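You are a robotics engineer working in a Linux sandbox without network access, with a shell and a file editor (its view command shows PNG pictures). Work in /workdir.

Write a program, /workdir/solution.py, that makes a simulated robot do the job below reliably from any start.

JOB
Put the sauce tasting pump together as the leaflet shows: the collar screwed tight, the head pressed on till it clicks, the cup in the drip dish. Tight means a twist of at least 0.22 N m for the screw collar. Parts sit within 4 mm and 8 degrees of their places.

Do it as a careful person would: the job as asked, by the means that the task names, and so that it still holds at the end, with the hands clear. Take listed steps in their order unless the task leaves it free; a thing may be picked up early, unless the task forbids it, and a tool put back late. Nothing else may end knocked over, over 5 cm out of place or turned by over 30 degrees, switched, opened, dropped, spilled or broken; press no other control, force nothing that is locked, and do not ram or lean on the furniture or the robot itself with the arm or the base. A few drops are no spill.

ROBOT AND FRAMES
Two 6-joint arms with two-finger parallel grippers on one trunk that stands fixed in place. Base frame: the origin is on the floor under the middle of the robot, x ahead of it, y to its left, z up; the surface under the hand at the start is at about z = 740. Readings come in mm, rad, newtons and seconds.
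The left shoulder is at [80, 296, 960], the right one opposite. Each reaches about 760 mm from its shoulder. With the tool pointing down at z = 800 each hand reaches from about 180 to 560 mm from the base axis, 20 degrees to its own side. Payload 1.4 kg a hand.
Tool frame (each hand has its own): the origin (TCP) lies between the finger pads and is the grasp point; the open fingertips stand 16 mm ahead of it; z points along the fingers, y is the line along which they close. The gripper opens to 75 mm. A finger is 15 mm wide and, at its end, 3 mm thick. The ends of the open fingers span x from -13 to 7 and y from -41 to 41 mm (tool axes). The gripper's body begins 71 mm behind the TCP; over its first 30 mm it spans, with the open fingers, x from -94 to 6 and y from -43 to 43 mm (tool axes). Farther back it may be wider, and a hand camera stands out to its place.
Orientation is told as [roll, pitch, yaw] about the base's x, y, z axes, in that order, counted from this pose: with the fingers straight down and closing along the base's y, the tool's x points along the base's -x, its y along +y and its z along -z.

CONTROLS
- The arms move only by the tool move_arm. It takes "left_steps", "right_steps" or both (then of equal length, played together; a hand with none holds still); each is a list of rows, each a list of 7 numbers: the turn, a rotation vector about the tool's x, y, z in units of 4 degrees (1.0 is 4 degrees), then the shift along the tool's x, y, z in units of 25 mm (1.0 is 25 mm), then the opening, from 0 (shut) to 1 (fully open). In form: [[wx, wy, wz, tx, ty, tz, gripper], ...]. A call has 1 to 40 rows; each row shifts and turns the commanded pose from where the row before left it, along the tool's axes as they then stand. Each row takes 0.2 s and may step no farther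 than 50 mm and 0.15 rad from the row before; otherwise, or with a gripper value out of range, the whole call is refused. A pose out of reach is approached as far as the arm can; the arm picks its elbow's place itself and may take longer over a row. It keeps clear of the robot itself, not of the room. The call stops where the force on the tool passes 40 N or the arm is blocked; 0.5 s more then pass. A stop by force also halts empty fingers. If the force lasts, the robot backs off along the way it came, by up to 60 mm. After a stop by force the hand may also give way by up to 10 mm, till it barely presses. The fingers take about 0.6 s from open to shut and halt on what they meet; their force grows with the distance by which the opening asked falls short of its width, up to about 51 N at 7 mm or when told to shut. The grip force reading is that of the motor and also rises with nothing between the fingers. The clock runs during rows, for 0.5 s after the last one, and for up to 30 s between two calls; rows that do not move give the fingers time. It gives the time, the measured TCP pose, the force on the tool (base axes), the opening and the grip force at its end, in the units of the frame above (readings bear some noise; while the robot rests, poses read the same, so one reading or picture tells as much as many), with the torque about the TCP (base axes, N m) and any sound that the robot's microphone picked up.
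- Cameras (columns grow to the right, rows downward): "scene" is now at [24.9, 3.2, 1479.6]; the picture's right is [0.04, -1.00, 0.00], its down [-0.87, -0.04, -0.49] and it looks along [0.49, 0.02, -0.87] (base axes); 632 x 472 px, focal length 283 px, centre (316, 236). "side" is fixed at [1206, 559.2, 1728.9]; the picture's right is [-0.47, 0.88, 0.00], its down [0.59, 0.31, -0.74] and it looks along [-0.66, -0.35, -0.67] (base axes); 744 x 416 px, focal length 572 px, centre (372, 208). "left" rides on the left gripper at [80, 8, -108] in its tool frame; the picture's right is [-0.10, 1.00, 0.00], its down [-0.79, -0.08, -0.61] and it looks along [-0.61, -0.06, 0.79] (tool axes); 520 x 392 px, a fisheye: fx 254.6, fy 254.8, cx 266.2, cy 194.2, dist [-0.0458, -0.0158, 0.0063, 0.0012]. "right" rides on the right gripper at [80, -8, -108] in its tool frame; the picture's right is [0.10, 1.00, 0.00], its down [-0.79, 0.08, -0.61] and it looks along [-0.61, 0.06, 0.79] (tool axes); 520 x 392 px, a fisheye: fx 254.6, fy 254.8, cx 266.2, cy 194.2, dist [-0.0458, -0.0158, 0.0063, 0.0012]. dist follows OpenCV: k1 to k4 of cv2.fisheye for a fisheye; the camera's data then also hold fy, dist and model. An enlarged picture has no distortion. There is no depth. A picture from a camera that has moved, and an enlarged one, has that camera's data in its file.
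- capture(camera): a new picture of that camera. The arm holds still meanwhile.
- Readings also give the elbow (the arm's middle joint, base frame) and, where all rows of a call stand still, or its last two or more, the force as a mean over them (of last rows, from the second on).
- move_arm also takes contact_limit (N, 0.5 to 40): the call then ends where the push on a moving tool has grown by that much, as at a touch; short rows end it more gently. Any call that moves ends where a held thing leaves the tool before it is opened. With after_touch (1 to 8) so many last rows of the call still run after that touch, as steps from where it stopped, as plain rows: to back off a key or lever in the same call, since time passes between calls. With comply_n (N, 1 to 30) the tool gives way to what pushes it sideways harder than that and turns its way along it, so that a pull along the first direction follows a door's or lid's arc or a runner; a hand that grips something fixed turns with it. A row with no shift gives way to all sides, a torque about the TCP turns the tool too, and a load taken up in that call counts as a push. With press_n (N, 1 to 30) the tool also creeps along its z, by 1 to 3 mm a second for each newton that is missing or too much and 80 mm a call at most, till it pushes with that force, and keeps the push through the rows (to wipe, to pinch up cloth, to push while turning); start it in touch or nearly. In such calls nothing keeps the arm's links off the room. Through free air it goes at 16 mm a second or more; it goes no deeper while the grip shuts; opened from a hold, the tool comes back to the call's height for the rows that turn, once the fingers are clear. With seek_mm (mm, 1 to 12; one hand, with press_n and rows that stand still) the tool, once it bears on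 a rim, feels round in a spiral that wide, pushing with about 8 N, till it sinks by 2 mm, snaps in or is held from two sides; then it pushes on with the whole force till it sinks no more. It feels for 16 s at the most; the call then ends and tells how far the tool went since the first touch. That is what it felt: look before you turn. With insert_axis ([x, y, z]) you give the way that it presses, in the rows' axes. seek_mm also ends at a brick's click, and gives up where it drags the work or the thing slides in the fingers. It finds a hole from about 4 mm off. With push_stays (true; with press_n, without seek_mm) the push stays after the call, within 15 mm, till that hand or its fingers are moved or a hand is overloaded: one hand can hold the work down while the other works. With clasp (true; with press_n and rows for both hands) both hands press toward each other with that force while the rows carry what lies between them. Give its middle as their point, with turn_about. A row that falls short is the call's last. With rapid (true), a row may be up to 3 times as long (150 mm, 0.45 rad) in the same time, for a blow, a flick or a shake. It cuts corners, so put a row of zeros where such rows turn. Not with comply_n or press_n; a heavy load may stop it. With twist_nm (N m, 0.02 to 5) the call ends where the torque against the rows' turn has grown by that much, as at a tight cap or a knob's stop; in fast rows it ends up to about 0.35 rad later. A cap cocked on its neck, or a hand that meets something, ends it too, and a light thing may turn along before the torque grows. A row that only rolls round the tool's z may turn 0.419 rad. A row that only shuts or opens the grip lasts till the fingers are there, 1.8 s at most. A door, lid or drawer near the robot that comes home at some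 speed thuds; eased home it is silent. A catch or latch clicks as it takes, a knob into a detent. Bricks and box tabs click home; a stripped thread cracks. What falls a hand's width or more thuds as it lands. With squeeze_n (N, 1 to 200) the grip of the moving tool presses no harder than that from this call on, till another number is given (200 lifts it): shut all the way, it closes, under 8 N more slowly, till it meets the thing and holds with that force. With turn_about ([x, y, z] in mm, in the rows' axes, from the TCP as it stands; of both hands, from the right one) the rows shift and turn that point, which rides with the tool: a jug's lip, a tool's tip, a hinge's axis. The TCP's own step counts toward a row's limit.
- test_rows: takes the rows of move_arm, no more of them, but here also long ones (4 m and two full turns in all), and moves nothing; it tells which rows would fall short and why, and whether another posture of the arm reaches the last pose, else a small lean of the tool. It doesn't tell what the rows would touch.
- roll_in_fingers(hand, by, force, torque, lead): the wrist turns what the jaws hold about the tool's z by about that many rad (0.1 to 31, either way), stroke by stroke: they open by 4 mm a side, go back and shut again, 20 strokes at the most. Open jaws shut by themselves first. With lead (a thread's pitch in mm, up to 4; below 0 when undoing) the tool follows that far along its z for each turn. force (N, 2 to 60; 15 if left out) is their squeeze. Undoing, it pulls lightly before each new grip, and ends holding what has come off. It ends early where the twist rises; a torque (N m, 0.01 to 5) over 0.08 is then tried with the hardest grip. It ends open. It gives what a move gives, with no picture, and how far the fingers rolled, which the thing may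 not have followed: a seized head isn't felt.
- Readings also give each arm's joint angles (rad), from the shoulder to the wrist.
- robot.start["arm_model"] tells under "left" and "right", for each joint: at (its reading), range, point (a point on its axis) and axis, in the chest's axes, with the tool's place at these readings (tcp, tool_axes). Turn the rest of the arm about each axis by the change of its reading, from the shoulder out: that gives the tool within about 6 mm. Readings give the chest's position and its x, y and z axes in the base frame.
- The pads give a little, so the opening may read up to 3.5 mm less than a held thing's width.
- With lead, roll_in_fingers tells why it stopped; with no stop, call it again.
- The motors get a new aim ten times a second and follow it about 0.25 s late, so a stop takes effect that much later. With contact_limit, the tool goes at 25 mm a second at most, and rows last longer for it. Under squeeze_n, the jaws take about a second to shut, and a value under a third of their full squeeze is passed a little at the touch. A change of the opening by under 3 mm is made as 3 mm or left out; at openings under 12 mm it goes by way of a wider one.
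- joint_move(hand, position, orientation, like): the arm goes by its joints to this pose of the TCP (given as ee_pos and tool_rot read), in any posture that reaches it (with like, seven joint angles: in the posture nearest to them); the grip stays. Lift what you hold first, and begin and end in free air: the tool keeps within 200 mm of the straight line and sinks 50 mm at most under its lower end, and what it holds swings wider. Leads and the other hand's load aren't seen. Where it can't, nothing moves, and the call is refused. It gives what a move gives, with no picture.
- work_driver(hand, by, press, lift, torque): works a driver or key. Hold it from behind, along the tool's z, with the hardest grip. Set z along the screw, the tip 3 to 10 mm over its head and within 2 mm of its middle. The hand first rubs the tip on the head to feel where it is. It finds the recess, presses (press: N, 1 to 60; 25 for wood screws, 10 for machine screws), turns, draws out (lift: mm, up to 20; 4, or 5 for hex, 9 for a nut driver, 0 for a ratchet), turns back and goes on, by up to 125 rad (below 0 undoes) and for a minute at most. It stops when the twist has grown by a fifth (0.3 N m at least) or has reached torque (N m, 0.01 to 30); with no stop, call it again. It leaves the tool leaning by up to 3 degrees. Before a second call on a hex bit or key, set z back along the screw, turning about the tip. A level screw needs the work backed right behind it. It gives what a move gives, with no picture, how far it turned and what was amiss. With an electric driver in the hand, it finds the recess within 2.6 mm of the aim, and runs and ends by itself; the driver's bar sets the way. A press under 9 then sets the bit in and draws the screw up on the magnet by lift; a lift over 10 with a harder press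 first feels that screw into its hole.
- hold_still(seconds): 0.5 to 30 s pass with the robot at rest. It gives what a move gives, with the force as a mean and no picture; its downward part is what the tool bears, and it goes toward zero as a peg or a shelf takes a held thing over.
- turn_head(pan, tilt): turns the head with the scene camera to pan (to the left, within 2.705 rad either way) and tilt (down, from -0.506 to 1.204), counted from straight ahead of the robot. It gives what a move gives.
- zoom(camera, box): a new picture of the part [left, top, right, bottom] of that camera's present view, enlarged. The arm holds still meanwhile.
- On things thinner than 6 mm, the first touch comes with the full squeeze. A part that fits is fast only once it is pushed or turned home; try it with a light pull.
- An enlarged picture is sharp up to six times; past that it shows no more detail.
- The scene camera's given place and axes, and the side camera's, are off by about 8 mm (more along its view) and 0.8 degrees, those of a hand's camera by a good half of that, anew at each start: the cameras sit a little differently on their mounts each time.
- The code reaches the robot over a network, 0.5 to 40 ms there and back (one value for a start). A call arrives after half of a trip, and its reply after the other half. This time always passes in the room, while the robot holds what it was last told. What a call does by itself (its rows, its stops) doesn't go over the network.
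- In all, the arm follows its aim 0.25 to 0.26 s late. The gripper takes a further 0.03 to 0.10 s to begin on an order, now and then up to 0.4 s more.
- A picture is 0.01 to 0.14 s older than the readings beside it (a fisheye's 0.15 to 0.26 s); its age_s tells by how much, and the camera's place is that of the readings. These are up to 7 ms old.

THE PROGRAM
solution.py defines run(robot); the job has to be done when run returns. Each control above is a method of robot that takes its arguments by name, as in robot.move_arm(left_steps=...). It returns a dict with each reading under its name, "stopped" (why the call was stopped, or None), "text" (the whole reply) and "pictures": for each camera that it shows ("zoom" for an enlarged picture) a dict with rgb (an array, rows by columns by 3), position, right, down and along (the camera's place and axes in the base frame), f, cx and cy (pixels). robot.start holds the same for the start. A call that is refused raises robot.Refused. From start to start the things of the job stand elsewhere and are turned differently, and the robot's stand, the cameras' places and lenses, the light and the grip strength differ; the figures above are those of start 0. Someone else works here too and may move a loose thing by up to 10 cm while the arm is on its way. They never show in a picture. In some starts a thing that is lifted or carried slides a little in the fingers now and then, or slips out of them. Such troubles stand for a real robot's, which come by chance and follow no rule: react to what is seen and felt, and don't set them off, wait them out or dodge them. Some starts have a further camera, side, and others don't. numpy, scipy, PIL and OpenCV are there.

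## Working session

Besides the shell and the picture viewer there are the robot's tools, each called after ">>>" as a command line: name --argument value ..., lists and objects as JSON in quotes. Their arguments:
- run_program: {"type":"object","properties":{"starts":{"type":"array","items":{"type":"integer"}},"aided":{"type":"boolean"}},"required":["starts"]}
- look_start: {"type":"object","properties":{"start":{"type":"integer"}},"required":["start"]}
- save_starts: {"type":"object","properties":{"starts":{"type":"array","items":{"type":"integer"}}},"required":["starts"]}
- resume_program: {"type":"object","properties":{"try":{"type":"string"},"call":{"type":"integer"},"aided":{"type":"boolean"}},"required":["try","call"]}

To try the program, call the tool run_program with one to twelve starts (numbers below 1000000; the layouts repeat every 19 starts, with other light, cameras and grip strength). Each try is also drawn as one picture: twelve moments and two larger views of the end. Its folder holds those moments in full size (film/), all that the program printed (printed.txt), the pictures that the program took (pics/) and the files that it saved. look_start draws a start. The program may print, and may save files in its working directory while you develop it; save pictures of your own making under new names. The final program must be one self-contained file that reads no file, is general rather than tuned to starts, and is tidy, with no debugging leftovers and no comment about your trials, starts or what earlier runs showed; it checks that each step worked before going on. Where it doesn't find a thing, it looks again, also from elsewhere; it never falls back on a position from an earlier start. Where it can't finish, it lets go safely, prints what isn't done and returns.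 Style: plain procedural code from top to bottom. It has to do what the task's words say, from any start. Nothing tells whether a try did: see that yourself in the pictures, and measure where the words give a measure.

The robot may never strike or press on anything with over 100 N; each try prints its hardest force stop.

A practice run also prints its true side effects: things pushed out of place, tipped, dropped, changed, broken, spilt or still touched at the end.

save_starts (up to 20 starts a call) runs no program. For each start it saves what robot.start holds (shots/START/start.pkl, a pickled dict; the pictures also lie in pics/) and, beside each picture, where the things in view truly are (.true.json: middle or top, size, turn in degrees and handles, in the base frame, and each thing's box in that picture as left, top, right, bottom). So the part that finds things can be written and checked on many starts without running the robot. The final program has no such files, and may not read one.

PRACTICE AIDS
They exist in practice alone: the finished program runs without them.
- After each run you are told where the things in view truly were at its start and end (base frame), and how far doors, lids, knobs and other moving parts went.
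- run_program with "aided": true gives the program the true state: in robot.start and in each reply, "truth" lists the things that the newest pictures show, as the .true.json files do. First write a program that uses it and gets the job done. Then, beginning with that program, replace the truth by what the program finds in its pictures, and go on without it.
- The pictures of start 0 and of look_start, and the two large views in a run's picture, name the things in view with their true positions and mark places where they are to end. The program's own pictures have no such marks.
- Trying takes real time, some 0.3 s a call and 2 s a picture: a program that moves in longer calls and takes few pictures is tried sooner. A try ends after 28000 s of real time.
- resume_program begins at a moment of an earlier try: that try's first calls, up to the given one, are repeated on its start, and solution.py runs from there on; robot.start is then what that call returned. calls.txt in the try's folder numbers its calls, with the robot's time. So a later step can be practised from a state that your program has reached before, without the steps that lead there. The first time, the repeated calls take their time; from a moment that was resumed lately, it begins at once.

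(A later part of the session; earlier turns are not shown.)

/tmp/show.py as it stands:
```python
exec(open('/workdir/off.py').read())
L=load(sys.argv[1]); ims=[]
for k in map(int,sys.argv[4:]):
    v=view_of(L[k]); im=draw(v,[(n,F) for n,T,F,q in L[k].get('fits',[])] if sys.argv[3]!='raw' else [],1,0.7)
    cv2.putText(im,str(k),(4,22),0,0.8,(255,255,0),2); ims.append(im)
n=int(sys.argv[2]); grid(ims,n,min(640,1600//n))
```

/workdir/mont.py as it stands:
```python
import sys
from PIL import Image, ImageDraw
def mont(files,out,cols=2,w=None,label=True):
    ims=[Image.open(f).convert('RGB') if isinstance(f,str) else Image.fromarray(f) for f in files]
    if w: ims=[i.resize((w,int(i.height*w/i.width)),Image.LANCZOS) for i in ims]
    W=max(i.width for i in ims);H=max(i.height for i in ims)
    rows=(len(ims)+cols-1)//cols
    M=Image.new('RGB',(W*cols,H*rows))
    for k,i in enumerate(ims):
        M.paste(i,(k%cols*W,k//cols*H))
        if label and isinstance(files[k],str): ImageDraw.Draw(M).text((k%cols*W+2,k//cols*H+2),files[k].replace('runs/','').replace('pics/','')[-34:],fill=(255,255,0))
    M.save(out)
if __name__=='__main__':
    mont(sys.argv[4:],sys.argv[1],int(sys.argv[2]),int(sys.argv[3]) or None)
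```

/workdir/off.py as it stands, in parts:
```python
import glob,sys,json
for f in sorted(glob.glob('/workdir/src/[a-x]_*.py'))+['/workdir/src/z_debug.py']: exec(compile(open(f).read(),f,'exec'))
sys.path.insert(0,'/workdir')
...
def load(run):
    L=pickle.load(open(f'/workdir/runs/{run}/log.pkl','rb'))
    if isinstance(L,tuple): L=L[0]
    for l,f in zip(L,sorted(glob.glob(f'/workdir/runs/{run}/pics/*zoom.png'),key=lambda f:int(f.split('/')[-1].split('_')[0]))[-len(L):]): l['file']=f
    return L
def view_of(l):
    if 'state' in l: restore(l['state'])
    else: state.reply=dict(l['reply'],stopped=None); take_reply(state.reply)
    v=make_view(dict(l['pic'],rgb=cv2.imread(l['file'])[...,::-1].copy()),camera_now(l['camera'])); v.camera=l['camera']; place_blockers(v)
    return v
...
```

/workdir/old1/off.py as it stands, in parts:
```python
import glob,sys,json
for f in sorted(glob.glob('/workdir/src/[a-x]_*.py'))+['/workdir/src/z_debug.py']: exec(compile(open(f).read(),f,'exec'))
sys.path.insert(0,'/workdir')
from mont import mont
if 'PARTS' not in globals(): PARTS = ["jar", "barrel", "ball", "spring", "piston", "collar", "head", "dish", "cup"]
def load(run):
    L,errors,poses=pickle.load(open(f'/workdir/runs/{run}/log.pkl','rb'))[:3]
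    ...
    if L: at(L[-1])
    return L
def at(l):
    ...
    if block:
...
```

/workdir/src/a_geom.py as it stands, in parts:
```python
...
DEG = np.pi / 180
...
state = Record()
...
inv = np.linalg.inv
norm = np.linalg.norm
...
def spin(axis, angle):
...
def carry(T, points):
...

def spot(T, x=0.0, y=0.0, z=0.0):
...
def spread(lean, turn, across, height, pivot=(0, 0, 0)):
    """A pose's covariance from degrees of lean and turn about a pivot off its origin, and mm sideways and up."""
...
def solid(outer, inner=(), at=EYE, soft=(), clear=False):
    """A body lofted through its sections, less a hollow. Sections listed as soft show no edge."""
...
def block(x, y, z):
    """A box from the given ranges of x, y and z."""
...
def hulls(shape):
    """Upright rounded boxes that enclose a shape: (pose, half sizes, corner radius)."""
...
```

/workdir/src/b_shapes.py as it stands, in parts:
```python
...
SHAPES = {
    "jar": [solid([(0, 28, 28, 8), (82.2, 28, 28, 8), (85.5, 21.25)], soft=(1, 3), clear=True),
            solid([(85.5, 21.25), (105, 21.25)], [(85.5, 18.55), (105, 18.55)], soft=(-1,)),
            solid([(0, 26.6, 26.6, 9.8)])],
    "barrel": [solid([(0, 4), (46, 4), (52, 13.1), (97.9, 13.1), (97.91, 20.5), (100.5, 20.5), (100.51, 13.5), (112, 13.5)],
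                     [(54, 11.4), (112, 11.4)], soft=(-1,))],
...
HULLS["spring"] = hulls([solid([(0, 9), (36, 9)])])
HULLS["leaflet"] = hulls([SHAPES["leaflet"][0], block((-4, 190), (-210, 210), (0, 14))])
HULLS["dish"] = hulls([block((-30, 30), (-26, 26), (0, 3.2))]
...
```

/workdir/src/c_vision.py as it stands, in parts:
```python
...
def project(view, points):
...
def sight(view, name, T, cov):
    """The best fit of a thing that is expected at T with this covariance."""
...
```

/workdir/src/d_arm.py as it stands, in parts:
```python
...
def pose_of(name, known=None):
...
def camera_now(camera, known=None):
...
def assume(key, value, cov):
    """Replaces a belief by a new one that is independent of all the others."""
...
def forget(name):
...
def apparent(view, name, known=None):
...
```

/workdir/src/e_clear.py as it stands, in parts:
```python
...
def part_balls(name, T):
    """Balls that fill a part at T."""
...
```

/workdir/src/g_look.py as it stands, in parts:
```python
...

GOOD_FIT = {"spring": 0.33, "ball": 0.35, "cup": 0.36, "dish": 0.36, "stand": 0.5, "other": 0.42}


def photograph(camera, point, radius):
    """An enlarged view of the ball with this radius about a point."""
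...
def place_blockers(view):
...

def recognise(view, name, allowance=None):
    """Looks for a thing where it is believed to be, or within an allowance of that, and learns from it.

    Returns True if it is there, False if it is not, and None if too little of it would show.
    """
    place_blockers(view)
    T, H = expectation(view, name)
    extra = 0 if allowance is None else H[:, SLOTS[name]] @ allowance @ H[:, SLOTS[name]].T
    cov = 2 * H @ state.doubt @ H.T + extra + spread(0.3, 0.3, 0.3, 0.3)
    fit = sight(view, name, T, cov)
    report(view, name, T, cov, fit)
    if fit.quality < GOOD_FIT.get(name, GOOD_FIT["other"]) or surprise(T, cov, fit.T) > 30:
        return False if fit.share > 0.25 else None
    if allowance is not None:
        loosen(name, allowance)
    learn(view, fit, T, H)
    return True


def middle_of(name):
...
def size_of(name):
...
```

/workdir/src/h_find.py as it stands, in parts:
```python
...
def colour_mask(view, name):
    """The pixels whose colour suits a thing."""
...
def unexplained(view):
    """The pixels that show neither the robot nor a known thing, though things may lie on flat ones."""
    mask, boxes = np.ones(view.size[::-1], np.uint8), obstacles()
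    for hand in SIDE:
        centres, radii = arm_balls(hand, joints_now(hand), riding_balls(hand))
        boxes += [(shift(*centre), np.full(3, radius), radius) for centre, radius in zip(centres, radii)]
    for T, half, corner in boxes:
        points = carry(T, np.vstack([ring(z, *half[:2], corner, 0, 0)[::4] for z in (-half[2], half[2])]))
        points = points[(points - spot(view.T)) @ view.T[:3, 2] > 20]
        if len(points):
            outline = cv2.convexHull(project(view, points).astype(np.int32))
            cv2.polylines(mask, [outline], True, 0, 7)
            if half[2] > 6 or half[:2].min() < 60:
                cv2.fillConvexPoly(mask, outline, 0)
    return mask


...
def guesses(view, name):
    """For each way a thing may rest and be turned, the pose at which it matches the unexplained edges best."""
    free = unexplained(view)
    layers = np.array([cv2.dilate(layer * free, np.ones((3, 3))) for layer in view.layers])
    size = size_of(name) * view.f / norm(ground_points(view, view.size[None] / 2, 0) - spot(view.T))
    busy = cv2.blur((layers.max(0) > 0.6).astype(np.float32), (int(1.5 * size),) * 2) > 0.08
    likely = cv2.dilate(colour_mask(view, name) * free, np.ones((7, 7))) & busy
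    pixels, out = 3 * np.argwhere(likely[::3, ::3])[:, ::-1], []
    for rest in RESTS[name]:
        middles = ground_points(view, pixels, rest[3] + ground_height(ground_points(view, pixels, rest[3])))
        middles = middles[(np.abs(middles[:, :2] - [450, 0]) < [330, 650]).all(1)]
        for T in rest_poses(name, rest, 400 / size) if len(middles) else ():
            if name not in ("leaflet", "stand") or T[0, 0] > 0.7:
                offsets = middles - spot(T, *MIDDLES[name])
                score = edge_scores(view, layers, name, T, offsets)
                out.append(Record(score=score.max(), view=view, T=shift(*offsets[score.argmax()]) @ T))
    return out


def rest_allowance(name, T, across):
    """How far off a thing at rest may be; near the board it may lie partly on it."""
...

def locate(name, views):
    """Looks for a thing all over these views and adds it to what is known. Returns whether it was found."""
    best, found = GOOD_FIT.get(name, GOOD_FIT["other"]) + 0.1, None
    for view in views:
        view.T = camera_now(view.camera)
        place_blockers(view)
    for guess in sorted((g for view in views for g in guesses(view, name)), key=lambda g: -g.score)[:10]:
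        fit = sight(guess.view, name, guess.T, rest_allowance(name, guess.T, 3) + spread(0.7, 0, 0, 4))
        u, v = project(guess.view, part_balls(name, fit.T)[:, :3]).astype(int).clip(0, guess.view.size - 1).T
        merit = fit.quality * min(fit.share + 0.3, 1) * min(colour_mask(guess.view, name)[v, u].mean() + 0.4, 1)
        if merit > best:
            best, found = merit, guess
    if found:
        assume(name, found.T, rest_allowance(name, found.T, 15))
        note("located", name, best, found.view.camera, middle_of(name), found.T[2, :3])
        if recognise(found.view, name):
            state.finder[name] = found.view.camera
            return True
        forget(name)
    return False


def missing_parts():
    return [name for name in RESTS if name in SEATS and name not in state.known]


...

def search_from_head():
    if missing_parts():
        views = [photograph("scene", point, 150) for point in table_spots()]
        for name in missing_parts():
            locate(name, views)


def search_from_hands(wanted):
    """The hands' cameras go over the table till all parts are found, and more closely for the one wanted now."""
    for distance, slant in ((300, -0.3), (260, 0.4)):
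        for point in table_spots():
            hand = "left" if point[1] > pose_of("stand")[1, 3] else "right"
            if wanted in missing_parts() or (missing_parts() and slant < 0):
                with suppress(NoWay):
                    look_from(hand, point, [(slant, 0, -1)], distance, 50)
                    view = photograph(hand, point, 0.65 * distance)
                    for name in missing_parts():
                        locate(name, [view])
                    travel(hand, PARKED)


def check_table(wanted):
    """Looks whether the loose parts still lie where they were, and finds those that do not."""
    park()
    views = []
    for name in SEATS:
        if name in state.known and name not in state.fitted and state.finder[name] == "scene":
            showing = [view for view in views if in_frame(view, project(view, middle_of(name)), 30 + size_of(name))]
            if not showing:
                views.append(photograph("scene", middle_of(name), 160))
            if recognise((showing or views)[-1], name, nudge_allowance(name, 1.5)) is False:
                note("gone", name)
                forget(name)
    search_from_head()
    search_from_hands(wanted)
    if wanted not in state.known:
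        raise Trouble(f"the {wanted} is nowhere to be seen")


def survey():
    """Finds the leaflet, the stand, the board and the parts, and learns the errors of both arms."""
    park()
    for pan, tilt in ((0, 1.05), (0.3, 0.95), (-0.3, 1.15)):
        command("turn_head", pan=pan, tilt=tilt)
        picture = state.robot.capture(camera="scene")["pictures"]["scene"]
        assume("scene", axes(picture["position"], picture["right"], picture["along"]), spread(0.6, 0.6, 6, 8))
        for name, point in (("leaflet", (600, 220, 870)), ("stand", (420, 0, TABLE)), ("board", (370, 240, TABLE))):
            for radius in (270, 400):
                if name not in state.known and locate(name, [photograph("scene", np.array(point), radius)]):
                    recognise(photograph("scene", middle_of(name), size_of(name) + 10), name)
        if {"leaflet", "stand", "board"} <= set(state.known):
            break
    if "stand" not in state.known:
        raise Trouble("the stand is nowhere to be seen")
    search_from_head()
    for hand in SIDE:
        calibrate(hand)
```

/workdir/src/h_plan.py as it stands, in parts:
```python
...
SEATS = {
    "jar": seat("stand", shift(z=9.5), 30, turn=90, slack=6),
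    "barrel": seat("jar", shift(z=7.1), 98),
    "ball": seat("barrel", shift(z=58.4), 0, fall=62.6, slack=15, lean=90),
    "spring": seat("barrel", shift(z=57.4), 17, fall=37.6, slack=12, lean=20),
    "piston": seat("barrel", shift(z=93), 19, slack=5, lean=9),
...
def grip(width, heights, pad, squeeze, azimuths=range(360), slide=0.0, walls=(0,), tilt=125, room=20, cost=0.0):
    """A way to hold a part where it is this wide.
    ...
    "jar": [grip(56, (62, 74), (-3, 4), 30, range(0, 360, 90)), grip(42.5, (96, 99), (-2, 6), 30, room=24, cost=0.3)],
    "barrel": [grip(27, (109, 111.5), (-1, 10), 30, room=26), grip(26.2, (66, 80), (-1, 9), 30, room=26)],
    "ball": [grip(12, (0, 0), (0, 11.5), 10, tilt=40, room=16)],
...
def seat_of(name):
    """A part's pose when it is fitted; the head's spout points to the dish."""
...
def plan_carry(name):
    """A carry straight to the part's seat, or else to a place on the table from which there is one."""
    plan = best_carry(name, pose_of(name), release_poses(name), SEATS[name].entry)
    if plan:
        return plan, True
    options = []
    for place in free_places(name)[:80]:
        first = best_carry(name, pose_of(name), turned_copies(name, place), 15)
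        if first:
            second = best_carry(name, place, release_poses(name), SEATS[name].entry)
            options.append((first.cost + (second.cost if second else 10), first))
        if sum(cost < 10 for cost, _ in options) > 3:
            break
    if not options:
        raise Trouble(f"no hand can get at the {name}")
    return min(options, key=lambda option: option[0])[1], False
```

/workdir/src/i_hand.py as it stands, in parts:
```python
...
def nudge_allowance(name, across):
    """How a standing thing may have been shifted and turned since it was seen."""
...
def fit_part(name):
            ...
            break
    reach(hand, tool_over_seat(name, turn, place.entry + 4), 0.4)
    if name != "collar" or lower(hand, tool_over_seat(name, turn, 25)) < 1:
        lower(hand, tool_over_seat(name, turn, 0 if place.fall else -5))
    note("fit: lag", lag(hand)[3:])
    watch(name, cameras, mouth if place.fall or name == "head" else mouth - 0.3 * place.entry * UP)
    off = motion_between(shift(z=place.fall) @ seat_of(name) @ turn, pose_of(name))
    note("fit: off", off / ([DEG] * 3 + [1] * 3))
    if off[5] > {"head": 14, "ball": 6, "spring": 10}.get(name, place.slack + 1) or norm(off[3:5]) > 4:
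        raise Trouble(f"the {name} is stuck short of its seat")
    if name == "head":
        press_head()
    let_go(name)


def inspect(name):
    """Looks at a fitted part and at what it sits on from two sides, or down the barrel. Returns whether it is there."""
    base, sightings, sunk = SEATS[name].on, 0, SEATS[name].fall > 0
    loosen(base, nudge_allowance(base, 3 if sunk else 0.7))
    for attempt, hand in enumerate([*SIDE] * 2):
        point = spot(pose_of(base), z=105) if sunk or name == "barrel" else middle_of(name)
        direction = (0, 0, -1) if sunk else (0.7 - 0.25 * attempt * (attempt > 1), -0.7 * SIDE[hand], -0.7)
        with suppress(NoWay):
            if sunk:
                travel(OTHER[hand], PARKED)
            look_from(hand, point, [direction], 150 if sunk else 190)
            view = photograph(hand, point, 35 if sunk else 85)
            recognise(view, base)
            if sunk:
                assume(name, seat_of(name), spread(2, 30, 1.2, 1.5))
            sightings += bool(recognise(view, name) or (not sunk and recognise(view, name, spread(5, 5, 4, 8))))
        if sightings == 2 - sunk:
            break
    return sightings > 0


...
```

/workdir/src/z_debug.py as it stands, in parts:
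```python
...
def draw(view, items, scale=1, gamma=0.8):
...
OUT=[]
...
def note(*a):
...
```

```bash
cd /workdir; sed -n '/== 1 /,$p' runs/026_start2/out.txt | cut -c1-150 | head -150
```

```text
== 1 the jar in the stand at call 66 t 107
      #28 s jar q0.77 sh1.00 s1 d[-0.1 -0.1  0.5][ 0.9 -0.2 -1.4]
      #29 s barrel q0.79 sh1.00 s0 d[ 0.1 -0.2  0. ][-0.9 -0.8  1.8]
      #30 s ball q0.58 sh1.00 s0 d[ 0. -0. -0.][ 0.1  0.1 -0. ]
      #31 s spring q0.62 sh1.00 s0 d[-0.1  0.1  0.3][-0.  -0.2  0. ]
      #32 s piston q0.92 sh1.00 s0 d[-0.  0.  0.][-0.1  0.   0.4]
      #33 s collar q0.77 sh1.00 s0 d[-0.1 -0.   0.5][-0.2  0.1  0.5]
      #34 s head q0.83 sh1.00 s0 d[0.  0.1 0.1][-0.4 -0.3  1. ]
      #34 s dish q0.85 sh1.00 s0 d[0.  0.  0.1][ 0.  -0.2 -0.3]
      #34 s cup q0.71 sh1.00 s0 d[-0.1 -0.  -0. ][-0.2  0.1  0.3]
    plan right True 0.07 56 35.27
      #35 r jar q0.65 sh1.00 s1 d[-0.1  0.6 -0.1][-2.4  2.6  1.5]
      #36 r jar q0.66 sh1.00 s1 d[0.  0.1 0.1][0.2 1.1 1. ]
      #37 r jar q0.62 sh1.00 s0 d[-0.   0.   0.1][0.2 0.3 0.7]
    take: missing -0.2 lag [-1.06 -0.95 -2.83]
      #38 r jar q0.54 sh1.00 s1 d[-0.   0.1  0.1][-0.3  0.9  0.2]
    width 55.4 force 26.5
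    grasp off [-0.06  0.13  0.1  -2.27  0.29 -1.44]
      #39 r jar q0.49 sh0.96 s0 d[ 0.2 -0.1  0.1][-0.3 -0.2  0.3]
    goal cost 0.0
      #40 r jar q0.61 sh0.94 s0 d[-0.   0.1 -0. ][ 0.3 -0.1 -0.6]
      #41 r stand q0.72 sh0.50 s4 d[0.  0.8 0.1][ 0.8 -1.1  1.4]
      #41 r jar q0.78 sh0.40 s1 d[ 0.1  0.8 -0.2][-0.9 -0.   1.6]
      #42 l stand q0.56 sh0.57 s5 d[ 0.7  1.4 -0.2][-1.2 -1.4 -8. ]
      #42 l jar q0.69 sh0.70 s2 d[ 0.2 -0.6  0. ][ 0.6 -0.4 -1.8]
    off [-0.14 -0.21  0.13  1.95 -1.03  1.37]
      #43 r stand q0.74 sh0.51 s2 d[0.1 0.5 0.1][0.6 0.2 0.2]
      #43 r jar q0.71 sh0.49 s0 d[-0.1  0.1 -0.1][-0.5 -0.   0.5]
      #44 l stand q0.60 sh0.53 s1 d[-0.2  0.2 -0.2][ 0.4 -0.6 -0.4]
      #44 l jar q0.70 sh0.54 s1 d[ 0.2 -0.1  0.2][ 0.2  0.4 -0.5]
    off [0.14 0.04 0.02 0.36 0.58 1.1 ]
    fit: lag [-0.52 -2.08 -8.85]
      #45 r stand q0.68 sh0.54 s1 d[-0.   0.1  0.1][1.  0.7 0.7]
      #45 r jar q0.55 sh0.44 s0 d[-0.1 -0.5 -0.3][-0.2 -0.1 -0.5]
      #46 l stand q0.55 sh0.51 s1 d[-0.2 -0.1 -0.1][ 0.2 -0.6 -0.4]
      #46 l jar q0.57 sh0.36 s2 d[-0.2 -0.5  0.2][ 0.2  0.5 -0.5]
    fit: off [-0.1  -0.95 -0.37  1.43 -0.56  2.21]
      #47 l stand q0.73 sh0.59 s3 d[-0.7  0.3 -0.1][-0.8 -0.4 -0.8]
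      #47 l jar q0.47 sh0.62 s0 d[-0.5  0.3  0.1][-1.1  0.5  1.1]
      #48 r stand q0.75 sh0.64 s2 d[ 0.3  0.4 -0.2][-0.6  0.1 -1.2]
      #48 r jar q0.55 sh0.81 s2 d[0.6 0.3 0.3][ 0.7 -0.2 -1.1]
    in seat [-0.14 -0.56  0.05  0.72 -1.11  2.36]
    truth {'jar': ([390.0, 49.0, 802.0], 0, 180.0), 'stand': ([358.0, 50.0, 760.0], 0, -90.0)}
== 2 the barrel in the jar at call 184 t 206
      #49 s barrel q0.79 sh1.00 s0 d[ 0.1 -0.1  0. ][-0.6 -0.5  1.1]
      #50 s ball q0.60 sh1.00 s0 d[ 0. -0. -0.][-0.  0. -0.]
      #51 s spring q0.62 sh1.00 s0 d[-0.1  0.1  0.4][ 0.  -0.1  0.1]
      #52 s piston q0.92 sh1.00 s0 d[-0.  0.  0.][-0.1  0.   0.4]
      #53 s collar q0.77 sh1.00 s0 d[-0.1 -0.   0.1][-0.1  0.1  0.3]
      #54 s head q0.83 sh1.00 s0 d[0.  0.1 0. ][-0.4 -0.1  0.6]
      #54 s dish q0.86 sh1.00 s0 d[0. 0. 0.][ 0.1 -0.1 -0.2]
      #55 s cup q0.74 sh1.00 s0 d[-0.1 -0.1 -0. ][-0.2  0.1  0.2]
    plan left True 1.13 27 11.54
      #56 l barrel q0.76 sh1.00 s1 d[-0.1  0.9 -0. ][-1.3  3.8 -1.6]
      #57 l barrel q0.80 sh1.00 s0 d[ 0.1  0.  -0.1][ 0.2 -0.2 -0.3]
      #58 l barrel q0.76 sh1.00 s0 d[-1.   1.8 -0.2][ 0.3 -0.2 -0.2]
    take: missing 3.54 lag [-3.79  0.56 -7.55]
      #59 l barrel q0.78 sh1.00 s0 d[ 1.1 -1.4  0.3][-0.  -0.  -0.5]
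    width 26.0 force 27.7
    grasp off [-1.01 -0.03 -0.39 -0.84  0.49 -2.02]
      #60 l barrel q0.70 sh0.97 s0 d[ 0.1 -0.  -0.9][ 1.  -0.2  0.3]
    goal cost 0.63
      #61 l barrel q0.61 sh0.97 s0 d[ 0.1 -0.1 -0. ][-0.1 -0.   0. ]
      #62 l jar q0.00 sh0.00 s0 d[0. 0. 0.][0. 0. 0.]
      #62 l jar q0.00 sh0.00 s0 d[0. 0. 0.][0. 0. 0.]
      #62 l barrel q0.61 sh0.97 s0 d[ 0.1 -0.  -0. ][ 0.1  0.1 -0. ]
      #63 r jar q0.56 sh0.87 s3 d[ 0.1  0.5 -1.2][-1.3  2.2 -0.1]
      #63 r barrel q0.66 sh0.53 s5 d[-0.3 -0.9  0.1][ 3.1 -2.5 -0.2]
    off [ 0.14  0.77 -0.99 -4.07  2.95 -0.12]
      #64 l jar q0.85 sh0.11 s0 d[0.1 0.1 0. ][-0.4  0.8 -0.7]
      #64 l barrel q0.61 sh0.97 s0 d[ 0.1  0.5 -0. ][-0.7  0.1 -0.1]
      #65 r jar q0.56 sh0.84 s1 d[-0.1  0.3 -0.4][-0.   0.5 -0.6]
      #65 r barrel q0.60 sh0.64 s1 d[-0.2 -0.6  0.1][-0.  -0.4 -0.2]
    off [-0.01  0.12 -0.44  0.6   0.17 -0.14]
    fit: lag [-2.03  0.87 -7.13]
      #66 l jar q0.38 sh0.62 s2 d[-0.5 -0.4  0.2][ 2.  -3.   2.1]
      #66 l jar q0.44 sh0.60 s2 d[-0.4 -0.2  0.2][ 2.3 -3.   1. ]
      #66 l barrel q0.67 sh0.25 s0 d[-0.8 -1.7  0.1][ 1.3 -0.8 -0.1]
      #67 r jar q0.42 sh0.62 s1 d[-0.1  0.1  0.5][-1.1  1.3  0.1]
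      #67 r barrel q0.68 sh0.36 s0 d[0.1 0.6 0. ][0.4 0.3 0.4]
    fit: off [-1.55 -1.86 -0.02  3.85 -1.64  0.13]
    TROUBLE the barrel is stuck short of its seat
      #68 l barrel q0.62 sh0.25 s0 d[-0.9 -0.6  0.2][ 0.5 -1.   0.1]
    goal cost 0.54
      #69 l barrel q0.68 sh0.98 s1 d[1.9 2.4 0.1][-2.2  1.7  0. ]
      #70 l jar q0.00 sh0.00 s0 d[0. 0. 0.][0. 0. 0.]
      #70 l jar q0.00 sh0.00 s0 d[0. 0. 0.][0. 0. 0.]
      #70 l barrel q0.62 sh0.97 s0 d[ 0.  -0.   0.1][ 0.   0.1 -0.1]
      #71 r jar q0.53 sh0.82 s2 d[0.2 0.3 0.6][-2.5  2.4 -0.4]
      #71 r barrel q0.69 sh0.71 s3 d[-0.4 -0.1  2.1][ 0.4 -2.4  0.4]
    off [ 0.22  0.42 -1.15 -2.11  2.99 -0.7 ]
      #72 l jar q0.79 sh0.08 s0 d[ 0.  0. -0.][-0.3 -0.3 -0.1]
      #72 l barrel q0.61 sh0.97 s0 d[0.1 0.2 0. ][-0.3  0.2 -0. ]
      #73 r jar q0.51 sh0.80 s0 d[ 0.1  0.1 -0. ][ 0.2  0.4 -0.2]
      #73 r barrel q0.68 sh0.79 s1 d[-0.2 -0.4 -1. ][ 0.5 -0.4  0.4]
    off [ 0.52  0.21  1.15 -1.19  1.9  -2.84]
      #74 l jar q0.91 sh0.14 s0 d[-0.1  0.1 -0.1][-0.4 -0.3 -0.3]
      #74 l barrel q0.61 sh0.97 s0 d[ 0.1  0.1 -0. ][-0.5  0.1 -0.1]
      #75 r jar q0.51 sh0.79 s0 d[ 0.   0.1 -0. ][ 0.2  0.2 -0.2]
      #75 r barrel q0.68 sh0.88 s1 d[-0.2 -0.2 -0.8][ 0.8 -0.2  0.1]
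    off [0.1  0.07 0.58 0.55 0.76 1.13]
      #76 l jar q0.90 sh0.12 s0 d[-0.   0.1 -0.1][-0.3 -0.4  0. ]
      #76 l barrel q0.61 sh0.97 s0 d[0.1 0.2 0. ][-0.6  0.1 -0.1]
      #77 r jar q0.50 sh0.80 s0 d[ 0.   0.1 -0. ][ 0.3  0.2 -0.2]
      #77 r barrel q0.68 sh0.86 s1 d[-0.3 -0.3  0.9][ 0.9 -0.2  0. ]
    off [ 0.22 -0.01 -0.58 -0.16 -0.29 -0.25]
    fit: lag [-2.13  1.05 -8.61]
      #78 l jar q0.47 sh0.61 s1 d[-0.2 -0.1 -0.1][ 0.6 -1.8  0.5]
      #78 l barrel q0.77 sh0.17 s0 d[ 0.2  0.1 -0. ][-0.1  0.   0.2]
      #79 r jar q0.33 sh0.49 s0 d[ 0.1 -0.   0. ][0.3 0.1 0. ]
      #79 r barrel q0.61 sh0.18 s1 d[ 0.7 -0.3  0. ][ 0.9 -0.3  0.1]
    fit: off [ 0.01 -0.63  0.08  2.86 -0.13  0.59]
      #80 l jar q0.47 sh0.65 s1 d[ 0.1 -0.1  0.1][ 1.1  2.5 -0.1]
      #80 l barrel q0.89 sh0.66 s1 d[0.  0.9 0.1][-1.6  2.   0.1]
      #81 r jar q0.39 sh0.63 s1 d[ 0.1  0.  -0.1][ 1.  -0.7  0. ]
      #81 r barrel q0.81 sh0.67 s1 d[ 0.  -0.1 -0.1][ 1.4 -1.4 -0.5]
    in seat [  0.11   0.01 165.15   1.36  -0.09  -0.32]
    truth {'jar': ([390.0, 49.0, 802.0], 0, 180.0), 'barrel': ([392.0, 49.0, 813.0], 0, -175.0)}
== 3 the ball in the barrel at call 410 t 401
      #82 s ball q0.58 sh1.00 s0 d[-0. -0. -0.][-0.   0.1 -0. ]
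      #83 s spring q0.63 sh1.00 s0 d[-0.  -0.   0.4][0.1 0.1 0.1]
      #84 s piston q0.92 sh1.00 s0 d[-0.  0.  0.][-0.1  0.1  0.3]
      #85 s collar q0.77 sh1.00 s0 d[-0.1 -0.1 -0.1][-0.   0.1  0.2]
      #86 s head q0.83 sh1.00 s0 d[-0.  0.  0.][-0.3 -0.1  0.5]
      #86 s dish q0.87 sh1.00 s0 d[ 0.   0.  -0.1][ 0.1 -0.  -0.3]
      #87 s cup q0.74 sh1.00 s0 d[-0.1 -0.   0. ][-0.1  0.   0.2]
    plan left True 0.5 12 0.5
      #88 l ball q0.45 sh1.00 s0 d[-0. -0. -0.][-0.7 -1.6 -0.2]
      #89 l ball q0.66 sh1.00 s0 d[-0.1 -0.1  0. ][ 0.2 -1.6  0.4]
      #90 l ball q0.78 sh1.00 s0 d[-0.1 -0.   0.7][0.7 0.  0. ]
    take: missing 0.26 lag [-0.86  1.3  -2.32]
      #91 l ball q0.69 sh1.00 s0 d[-0. -0. -0.][ 0.3 -0.2 -0.3]
    width 10.4 force 24.8
    grasp off [-0.21 -0.05  0.36 -0.62  1.68  0.18]
      #92 l ball q0.64 sh0.67 s0 d[ 1.4 -0.  -0.1][-0.2  0.2  0.1]
    goal cost 0.41
      #93 l ball q0.69 sh0.66 s0 d[-0.3 -0.1 -0.2][-0.1  0.4  0.6]
      #94 l barrel q0.64 sh0.74 s1 d[-0.1 -0.2 -0. ][-0.1 -0.5  2.8]
      #94 l ball q0.80 sh0.64 s0 d[-0.1 -0.  -0. ][ 0.  -0.1 -0.3]
      #95 r barrel q0.73 sh0.66 s1 d[ 0.2 -0.3  0.2][-1.2  2.2  2. ]
      #95 r ball q0.00 sh0.00 s0 d[0. 0. 0.][0. 0. 0.]
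    off [-0.19 -0.15 -0.31  0.2  -0.54  2.36]
      #96 l barrel q0.63 sh0.73 s1 d[-0.  0.  0.][0.1 0.2 1.5]
      #96 l ball q0.82 sh0.70 s0 d[-0.1 -0.1 -0. ][ 0.3 -0.3 -0.7]
      #97 r barrel q0.68 sh0.66 s0 d[ 0.1 -0.1 -0.1][-0.4 -0.2  0.3]
      #97 r ball q0.00 sh0.00 s0 d[0. 0. 0.][0. 0. 0.]
    off [ 0.1   0.18 -0.01 -1.17  0.42  0.11]
      #98 l barrel q0.63 sh0.71 s1 d[-0.  0.  0.][0.  0.5 1.1]
      #98 l ball q0.83 sh0.70 s0 d[-0.4 -0.3 -0. ][ 0.2 -0.4 -0.7]
      #99 r barrel q0.68 sh0.61 s0 d[ 0. -0. -0.][-0.3 -0.3  0.2]
```

```bash
cd /workdir; sed -n '/#100 /,$p' runs/026_start2/out.txt | grep -v " s [a-z]* q" | cut -c1-120 | head -30; python3 /tmp/show.py 026_start2 4 fit 48 62 66 67 80 81 102 103
```

```text
      #100 l barrel q0.71 sh0.69 s1 d[ 0.  0. -0.][-0.3  0.1  1. ]
      #100 l ball q0.81 sh0.67 s0 d[ 0.  0. -0.][ 0.  -0.2 -0.3]
      #101 r barrel q0.65 sh0.60 s0 d[ 0.  0. -0.][-0.1 -0.1  0.2]
      #101 r ball q0.00 sh0.00 s0 d[0. 0. 0.][0. 0. 0.]
    fit: off [ 0.19  0.06 -0.01 -0.58  0.58 -0.36]
      #102 l barrel q0.92 sh1.00 s2 d[-0.3  0.4 -0.1][ 2.2 -3.2  2.1]
      #102 l ball q0.00 sh0.00 s0 d[0. 0. 0.][0. 0. 0.]
      #103 r barrel q0.87 sh1.00 s1 d[0.  0.2 0. ][-0.7  0.4  1.6]
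      #103 r ball q0.00 sh0.00 s0 d[0. 0. 0.][0. 0. 0.]
      #104 l barrel q0.90 sh1.00 s1 d[-0.3  0.   0. ][ 0.1 -0.2  1.4]
      #104 l ball q0.00 sh0.00 s0 d[0. 0. 0.][0. 0. 0.]
      #105 r barrel q0.87 sh1.00 s1 d[0.1 0.1 0. ][-0.6  0.   1.2]
      #105 r ball q0.00 sh0.00 s0 d[0. 0. 0.][0. 0. 0.]
    TROUBLE the ball does not sit right
    located ball 0.74 left [592.78 525.33 746.  ] [0. 0. 1.]
      #126 l ball q0.75 sh1.00 s0 d[-0. -0. -0.][-0.8 -1.6  0. ]
    TROUBLE no hand can get at the ball
    TROUBLE no hand can get at the ball
    TROUBLE no hand can get at the ball
    TROUBLE no hand can get at the ball
    TROUBLE no hand can get at the ball
    TROUBLE no hand can get at the ball
    TROUBLE no hand can get at the ball
Traceback (most recent call last):
  File "solution.py", line 1826, in run
    insist(step,*arguments,tries=8 if step is install else 3)
    ~~~~~~^^^^^^^^^^^^^^^^^^^^^^^^^^^^^^^^^^^^^^^^^^^^^^^^^^^
  File "solution.py", line 1695, in insist
    return step(*arguments)
  File "solution.py", line 1710, in install
```

View /workdir/m.png

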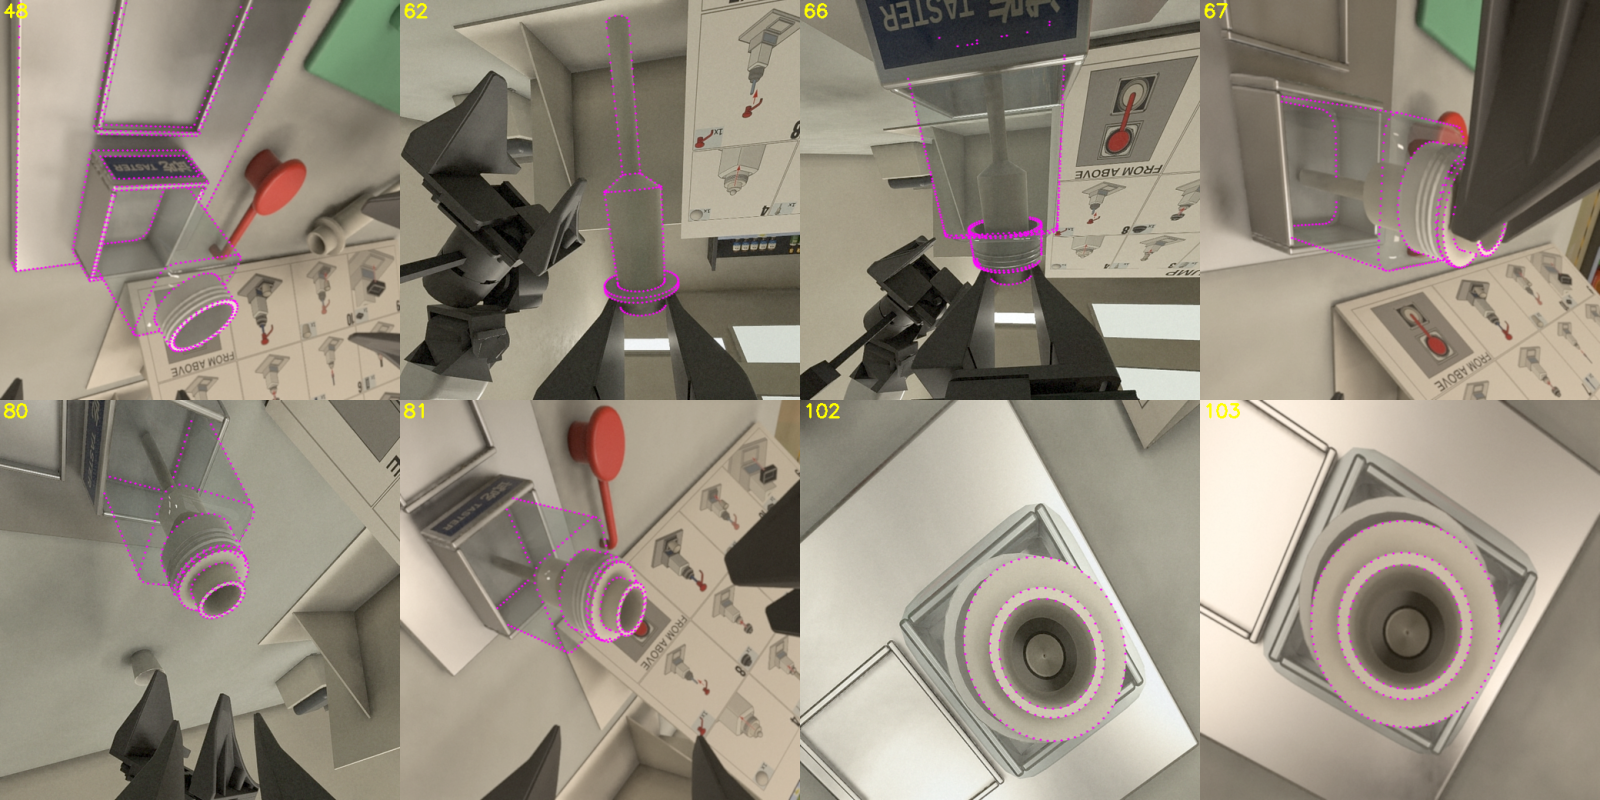

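```bash
cd /workdir; python3 /tmp/show.py 026_start2 3 fit 126 59 58; cp m.png m2.png; python3 /tmp/show.py 026_start0 3 fit $(grep -E " [lr] ball q" runs/026_start0/out.txt | tail -3 | sed 's/.*#\([0-9]*\) .*/\1/'); python3 -c "
import cv2,numpy as np
a,b=cv2.imread('m2.png'),cv2.imread('m.png'); cv2.imwrite('m.png',np.vstack([a,b]))"; grep -E "located|TROUBLE|missing|goal cost|fit: off|in seat|plan" runs/026_start0/out.txt | tail -22 | cut -c1-120
```

```text
    plan left True 0.35 27 2.18
    take: missing 0.12 lag [-0.26 -1.45 -2.03]
    goal cost 0.2
    fit: off [ 0.39 -0.17  0.11  2.48  1.42  0.26]
    in seat [  -0.33   -0.03 -179.86    1.88    1.08   -0.42]
    plan left True 0.64 12 4.52
    take: missing -0.39 lag [ 1.14 -0.28 -1.29]
    goal cost 0.58
    fit: off [ 0.12  0.24 -0.09 -0.67  0.05 -2.66]
    TROUBLE the ball does not sit right
    located ball 0.68 right [ 225.88 -439.41  746.  ] [0. 0. 1.]
    plan right True 0.75 12 24.65
    TROUBLE the ball is not where it was
    located ball 0.5 right [128.66 401.05 746.  ] [0. 0. 1.]
    TROUBLE no hand can get at the ball
    TROUBLE no hand can get at the ball
    TROUBLE no hand can get at the ball
    TROUBLE no hand can get at the ball
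    TROUBLE no hand can get at the ball
    TROUBLE no hand can get at the ball
    plan, direct = plan_carry(name)
  File "solution.py", line 1311, in plan_carry
```

View /workdir/m.png

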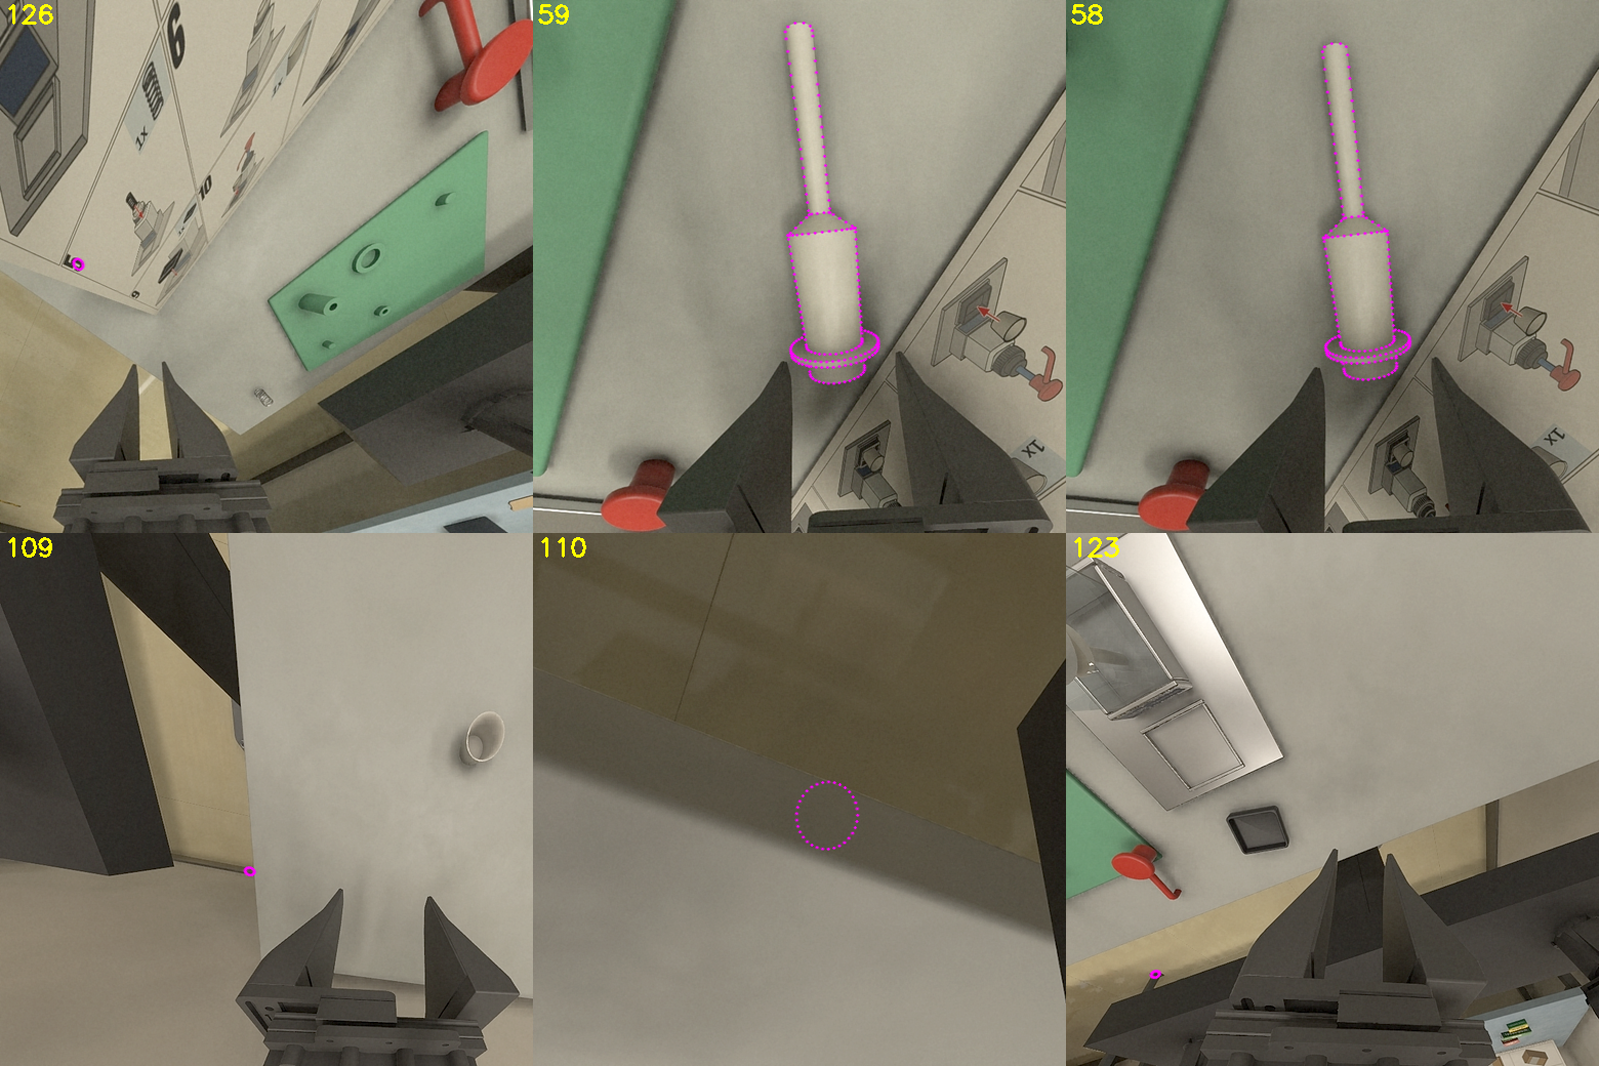

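```bash
cd /workdir; cat > ed.py <<'E'
def sub(f,a,b,n=1):
    p='/workdir/src/'+f+'.py'; s=open(p).read()
    assert s.count(a)>=1,(f,a)
    assert n!=1 or s.count(a)==1,(f,a,s.count(a))
    open(p,'w').write(s.replace(a,b))
def between(f,a,b,new):
    p='/workdir/src/'+f+'.py'; s=open(p).read(); i=s.index(a); j=s.index(b,i+1) if b else len(s)
    open(p,'w').write(s[:i]+new+s[j:])
E
python3 - <<'E'
from ed import *
sub('b_shapes','(85.5, 21.25)], soft=(1, 3), clear=True)','(85.5, 21.25)], [(3, 18.55), (85.5, 18.55)],\n                  soft=(1, 3, -1, -2), clear=True)')
sub('b_shapes','hulls([SHAPES["leaflet"][0], block((-4, 190), (-210, 210), (0, 14))])','hulls([solid([(z, 9, 218, 1) for z in (0, 313)], at=spin("y", 29 * DEG)),\n                          block((-12, 190), (-218, 218), (0, 14))])')
sub('h_plan','30, room=26), grip(26.2, (66, 80), (-1, 9), 30, room=26)]','30, room=17), grip(26.2, (66, 80), (-1, 9), 30, room=17)]')
sub('h_find','''        points = points[(points - spot(view.T)) @ view.T[:3, 2] > 20]
        if len(points):
            outline = cv2.convexHull(project(view, points).astype(np.int32))
''','''        depth = (points - spot(view.T)) @ view.T[:3, 2] - 20
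        front, back = points[depth > 0, None], points[depth <= 0]
        cuts = front + (back - front) * (depth[depth > 0, None] / (depth[depth > 0, None] - depth[depth <= 0]))[..., None]
        if len(front):
            outline = cv2.convexHull(project(view, np.vstack([front[:, 0], *cuts])).astype(np.int32))
''')
sub('h_find','''        middles = middles[(np.abs(middles[:, :2] - [450, 0]) < [330, 650]).all(1)]
''','''        if name in SEATS:
            middles = middles[(np.abs(carry(inv(pose_of("stand")), middles)[:, :2] - [25, -70]) < [265, 570]).all(1)]
''')
between('h_find','def locate','def missing_parts','''def locate(name, views):
    """Looks for a thing all over these views, makes sure of it in a close-up and adds it to what is known."""
    fits, tested = [], []
    for view in views:
        view.T = camera_now(view.camera)
        place_blockers(view)
    for guess in sorted((g for view in views for g in guesses(view, name)), key=lambda g: -g.score)[:10]:
        fit = sight(guess.view, name, guess.T, rest_allowance(name, guess.T, 3) + spread(0.7, 0, 0, 4))
        u, v = project(guess.view, part_balls(name, fit.T)[:, :3]).astype(int).clip(0, guess.view.size - 1).T
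        guess.merit = fit.quality * min(fit.share + 0.3, 1) * min(colour_mask(guess.view, name)[v, u].mean() + 0.4, 1)
        if guess.merit > good_fit(name) + 0.08:
            fits.append(guess)
    for guess in sorted(fits, key=lambda g: -g.merit):
        if all(norm(spot(guess.T) - place) > 10 for place in tested):
            tested.append(spot(guess.T))
            assume(name, guess.T, rest_allowance(name, guess.T, 10))
            note("located", name, guess.merit, guess.view.camera, middle_of(name), guess.T[2, :3])
            if recognise(photograph(guess.view.camera, middle_of(name), size_of(name) + 20), name, strict=0.08):
                state.finder[name] = guess.view.camera
                return
            forget(name)


''')
sub('h_find','''                if name not in state.known and locate(name, [photograph("scene", np.array(point), radius)]):
                    recognise(photograph("scene", middle_of(name), size_of(name) + 10), name)
''','''                if name not in state.known:
                    locate(name, [photograph("scene", np.array(point), radius)])
''')
between('h_find','''    views = []
    for name in SEATS:''','    search_from_head()\n    search_from_hands','''    views = [photograph("scene", spot(pose_of("stand"), -30, y), 230) for y in (-250, 250)]
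    for name in SEATS:
        if name in state.known and name not in state.fitted and state.finder[name] == "scene":
            view, allowance = views[int(middle_of(name)[1] > pose_of("stand")[1, 3])], nudge_allowance(name, 1.5)
            if not recognise(view, name, allowance, strict=0.12):
                if recognise(photograph("scene", middle_of(name), size_of(name) + 20), name, allowance) is False:
                    note("gone", name)
                    forget(name)
''')
sub('h_find','0.65 * distance','0.55 * distance')
sub('g_look','''GOOD_FIT = {"spring": 0.33, "ball": 0.35, "cup": 0.36, "dish": 0.36, "stand": 0.5, "other": 0.42}
''','''def good_fit(name):
    """The share of a thing's edges that must match for it to count as seen."""
    return {"spring": 0.33, "ball": 0.35, "jar": 0.38, "cup": 0.36, "dish": 0.36, "stand": 0.5}.get(name, 0.42)
''')
sub('g_look','def recognise(view, name, allowance=None):','def recognise(view, name, allowance=None, strict=0.0):')
sub('g_look','GOOD_FIT.get(name, GOOD_FIT["other"])','good_fit(name) + strict')
sub('h_plan','''    if not options:
''','''    if not options:
        forget(name)
''')
sub('i_hand','or norm(off[3:5]) > 4:','or norm(off[3:5]) > 7:')
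sub('i_hand','35 if sunk else 85)','35 if sunk else 60 if name == "barrel" else 85)')
E
cat > /tmp/a.py <<'E'
exec(open('/workdir/off.py').read())
L=load('026_start2')
for k in (102,103,104,105):
    v=view_of(L[k]); recognise(v,'barrel'); assume('ball',seat_of('ball'),spread(2,30,1.2,1.5)); recognise(v,'ball')
L=load('017_start0')
for k in (26,):
    v=view_of(L[k]); recognise(v,'barrel',nudge_allowance('barrel',2)); assume('spring',seat_of('spring'),spread(2,30,1.2,1.5)); recognise(v,'spring'); im=draw(v,[('spring',apparent(v,'spring'))],1)
L=load('026_start2')
for k in (102,103,104,105):
    v=view_of(L[k]); forget('ball'); recognise(v,'barrel'); assume('spring',seat_of('spring'),spread(2,30,1.2,1.5)); recognise(v,'spring')
print('\n'.join(OUT))
E
python3 /tmp/a.py; grep -E "located" runs/026_start*/out.txt | cut -c16-90 | head -24
```

```text
      #-1 l barrel q0.92 sh1.00 s2 d[-0.3  0.3 -0.1][ 2.2 -3.2  2.1]
      #-1 l ball q0.99 sh1.00 s0 d[-0. -0. -0.][-0.3 -0.1  0.5]
      #-1 r barrel q0.87 sh1.00 s1 d[0.  0.2 0. ][-0.7  0.4  1.6]
      #-1 r ball q0.99 sh1.00 s0 d[ 0. -0. -0.][-0.1 -0.1  0.8]
      #-1 l barrel q0.90 sh1.00 s1 d[-0.3  0.   0. ][ 0.1 -0.2  1.4]
      #-1 l ball q1.00 sh1.00 s0 d[-0.  0. -0.][-0.1 -0.2  0.4]
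      #-1 r barrel q0.87 sh1.00 s1 d[0.1 0.1 0. ][-0.6  0.   1.2]
      #-1 r ball q0.99 sh1.00 s0 d[ 0. -0.  0.][-0.1 -0.   0.8]
      #-1 l barrel q0.89 sh1.00 s2 d[-0.1 -0.1 -0. ][ 0.4 -0.9  2.2]
      #-1 l spring q0.58 sh1.00 s5 d[  4.5  -0.2 -61.6][-0.4  1.2 -0.2]
      #-1 l barrel q0.92 sh1.00 s2 d[-0.3  0.3 -0.1][ 2.2 -3.2  2.1]
      #-1 l spring q0.30 sh0.98 s2 d[-1.  -2.5  2.3][ 2.1 -0.3 -0.2]
      #-1 r barrel q0.87 sh1.00 s1 d[0.  0.2 0. ][-0.7  0.4  1.6]
      #-1 r spring q0.25 sh0.94 s3 d[ 2.9  2.3 27.1][ 2.7 -0.3 -0.9]
      #-1 l barrel q0.90 sh1.00 s1 d[-0.3  0.   0. ][ 0.1 -0.2  1.4]
      #-1 l spring q0.28 sh0.99 s1 d[ 0.4  1.8 17.2][ 2.2  0.8 -0.7]
      #-1 r barrel q0.87 sh1.00 s1 d[0.1 0.1 0. ][-0.6  0.   1.2]
      #-1 r spring q0.28 sh0.97 s1 d[0.2 2.  0.5][ 2.3 -1.  -1.1]
/out.txt:    located leaflet 0.68 scene [627.15 267.56 872.  ] [0. 0. 1.]
/out.txt:    located stand 0.79 scene [455.33  52.72 755.  ] [0. 0. 1.]
/out.txt:    located board 0.75 scene [414.71 299.81 748.  ] [0. 0. 1.]
/out.txt:    located head 0.77 scene [319.4  200.81 756.  ] [0. 0. 1.]
/out.txt:    located piston 0.88 scene [340.77 351.09 781.  ] [0. 0. 1.]
/out.txt:    located dish 0.84 scene [317.03  50.05 748.  ] [0. 0. 1.]
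/out.txt:    located collar 0.84 scene [652.  -63.1 754. ] [0. 0. 1.]
/out.txt:    located jar 0.74 scene [ 345.58 -279.87  792.  ] [0. 0. 1.]
/out.txt:    located barrel 0.81 scene [427.04 211.63 761.5 ] [0.99 0.   0.
/out.txt:    located cup 0.78 scene [ 527.87 -208.61  758.  ] [0. 0. 1.]
/out.txt:    located spring 0.66 scene [533.24 258.35 758.  ] [0. 0. 1.]
/out.txt:    located ball 0.69 scene [291.27 401.87 746.  ] [0. 0. 1.]
/out.txt:    located ball 0.68 right [ 225.88 -439.41  746.  ] [0. 0. 1.]
/out.txt:    located ball 0.5 right [128.66 401.05 746.  ] [0. 0. 1.]
/out.txt:    located leaflet 0.81 scene [554.25 300.77 872.  ] [0. 0. 1.]
/out.txt:    located stand 0.78 scene [357.27  51.62 755.  ] [0. 0. 1.]
/out.txt:    located board 0.55 scene [243.1  278.34 748.  ] [0. 0. 1.]
/out.txt:    located head 0.82 scene [398.74 161.76 756.  ] [0. 0. 1.]
/out.txt:    located piston 0.93 scene [240.19 -50.97 773.  ] [0. 0. 1.]
/out.txt:    located dish 0.89 scene [ 228.48 -152.51  748.  ] [ 0.  0. -1.
/out.txt:    located collar 0.75 scene [ 212.59 -269.36  754.  ] [0. 0. 1.]
/out.txt:    located jar 0.77 scene [518.02 -67.12 792.  ] [0. 0. 1.]
/out.txt:    located barrel 0.81 scene [411.6  335.82 753.5 ] [0.99 0.   0.
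/out.txt:    located cup 0.77 scene [ 453.79 -209.44  758.  ] [0. 0. 1.]
```

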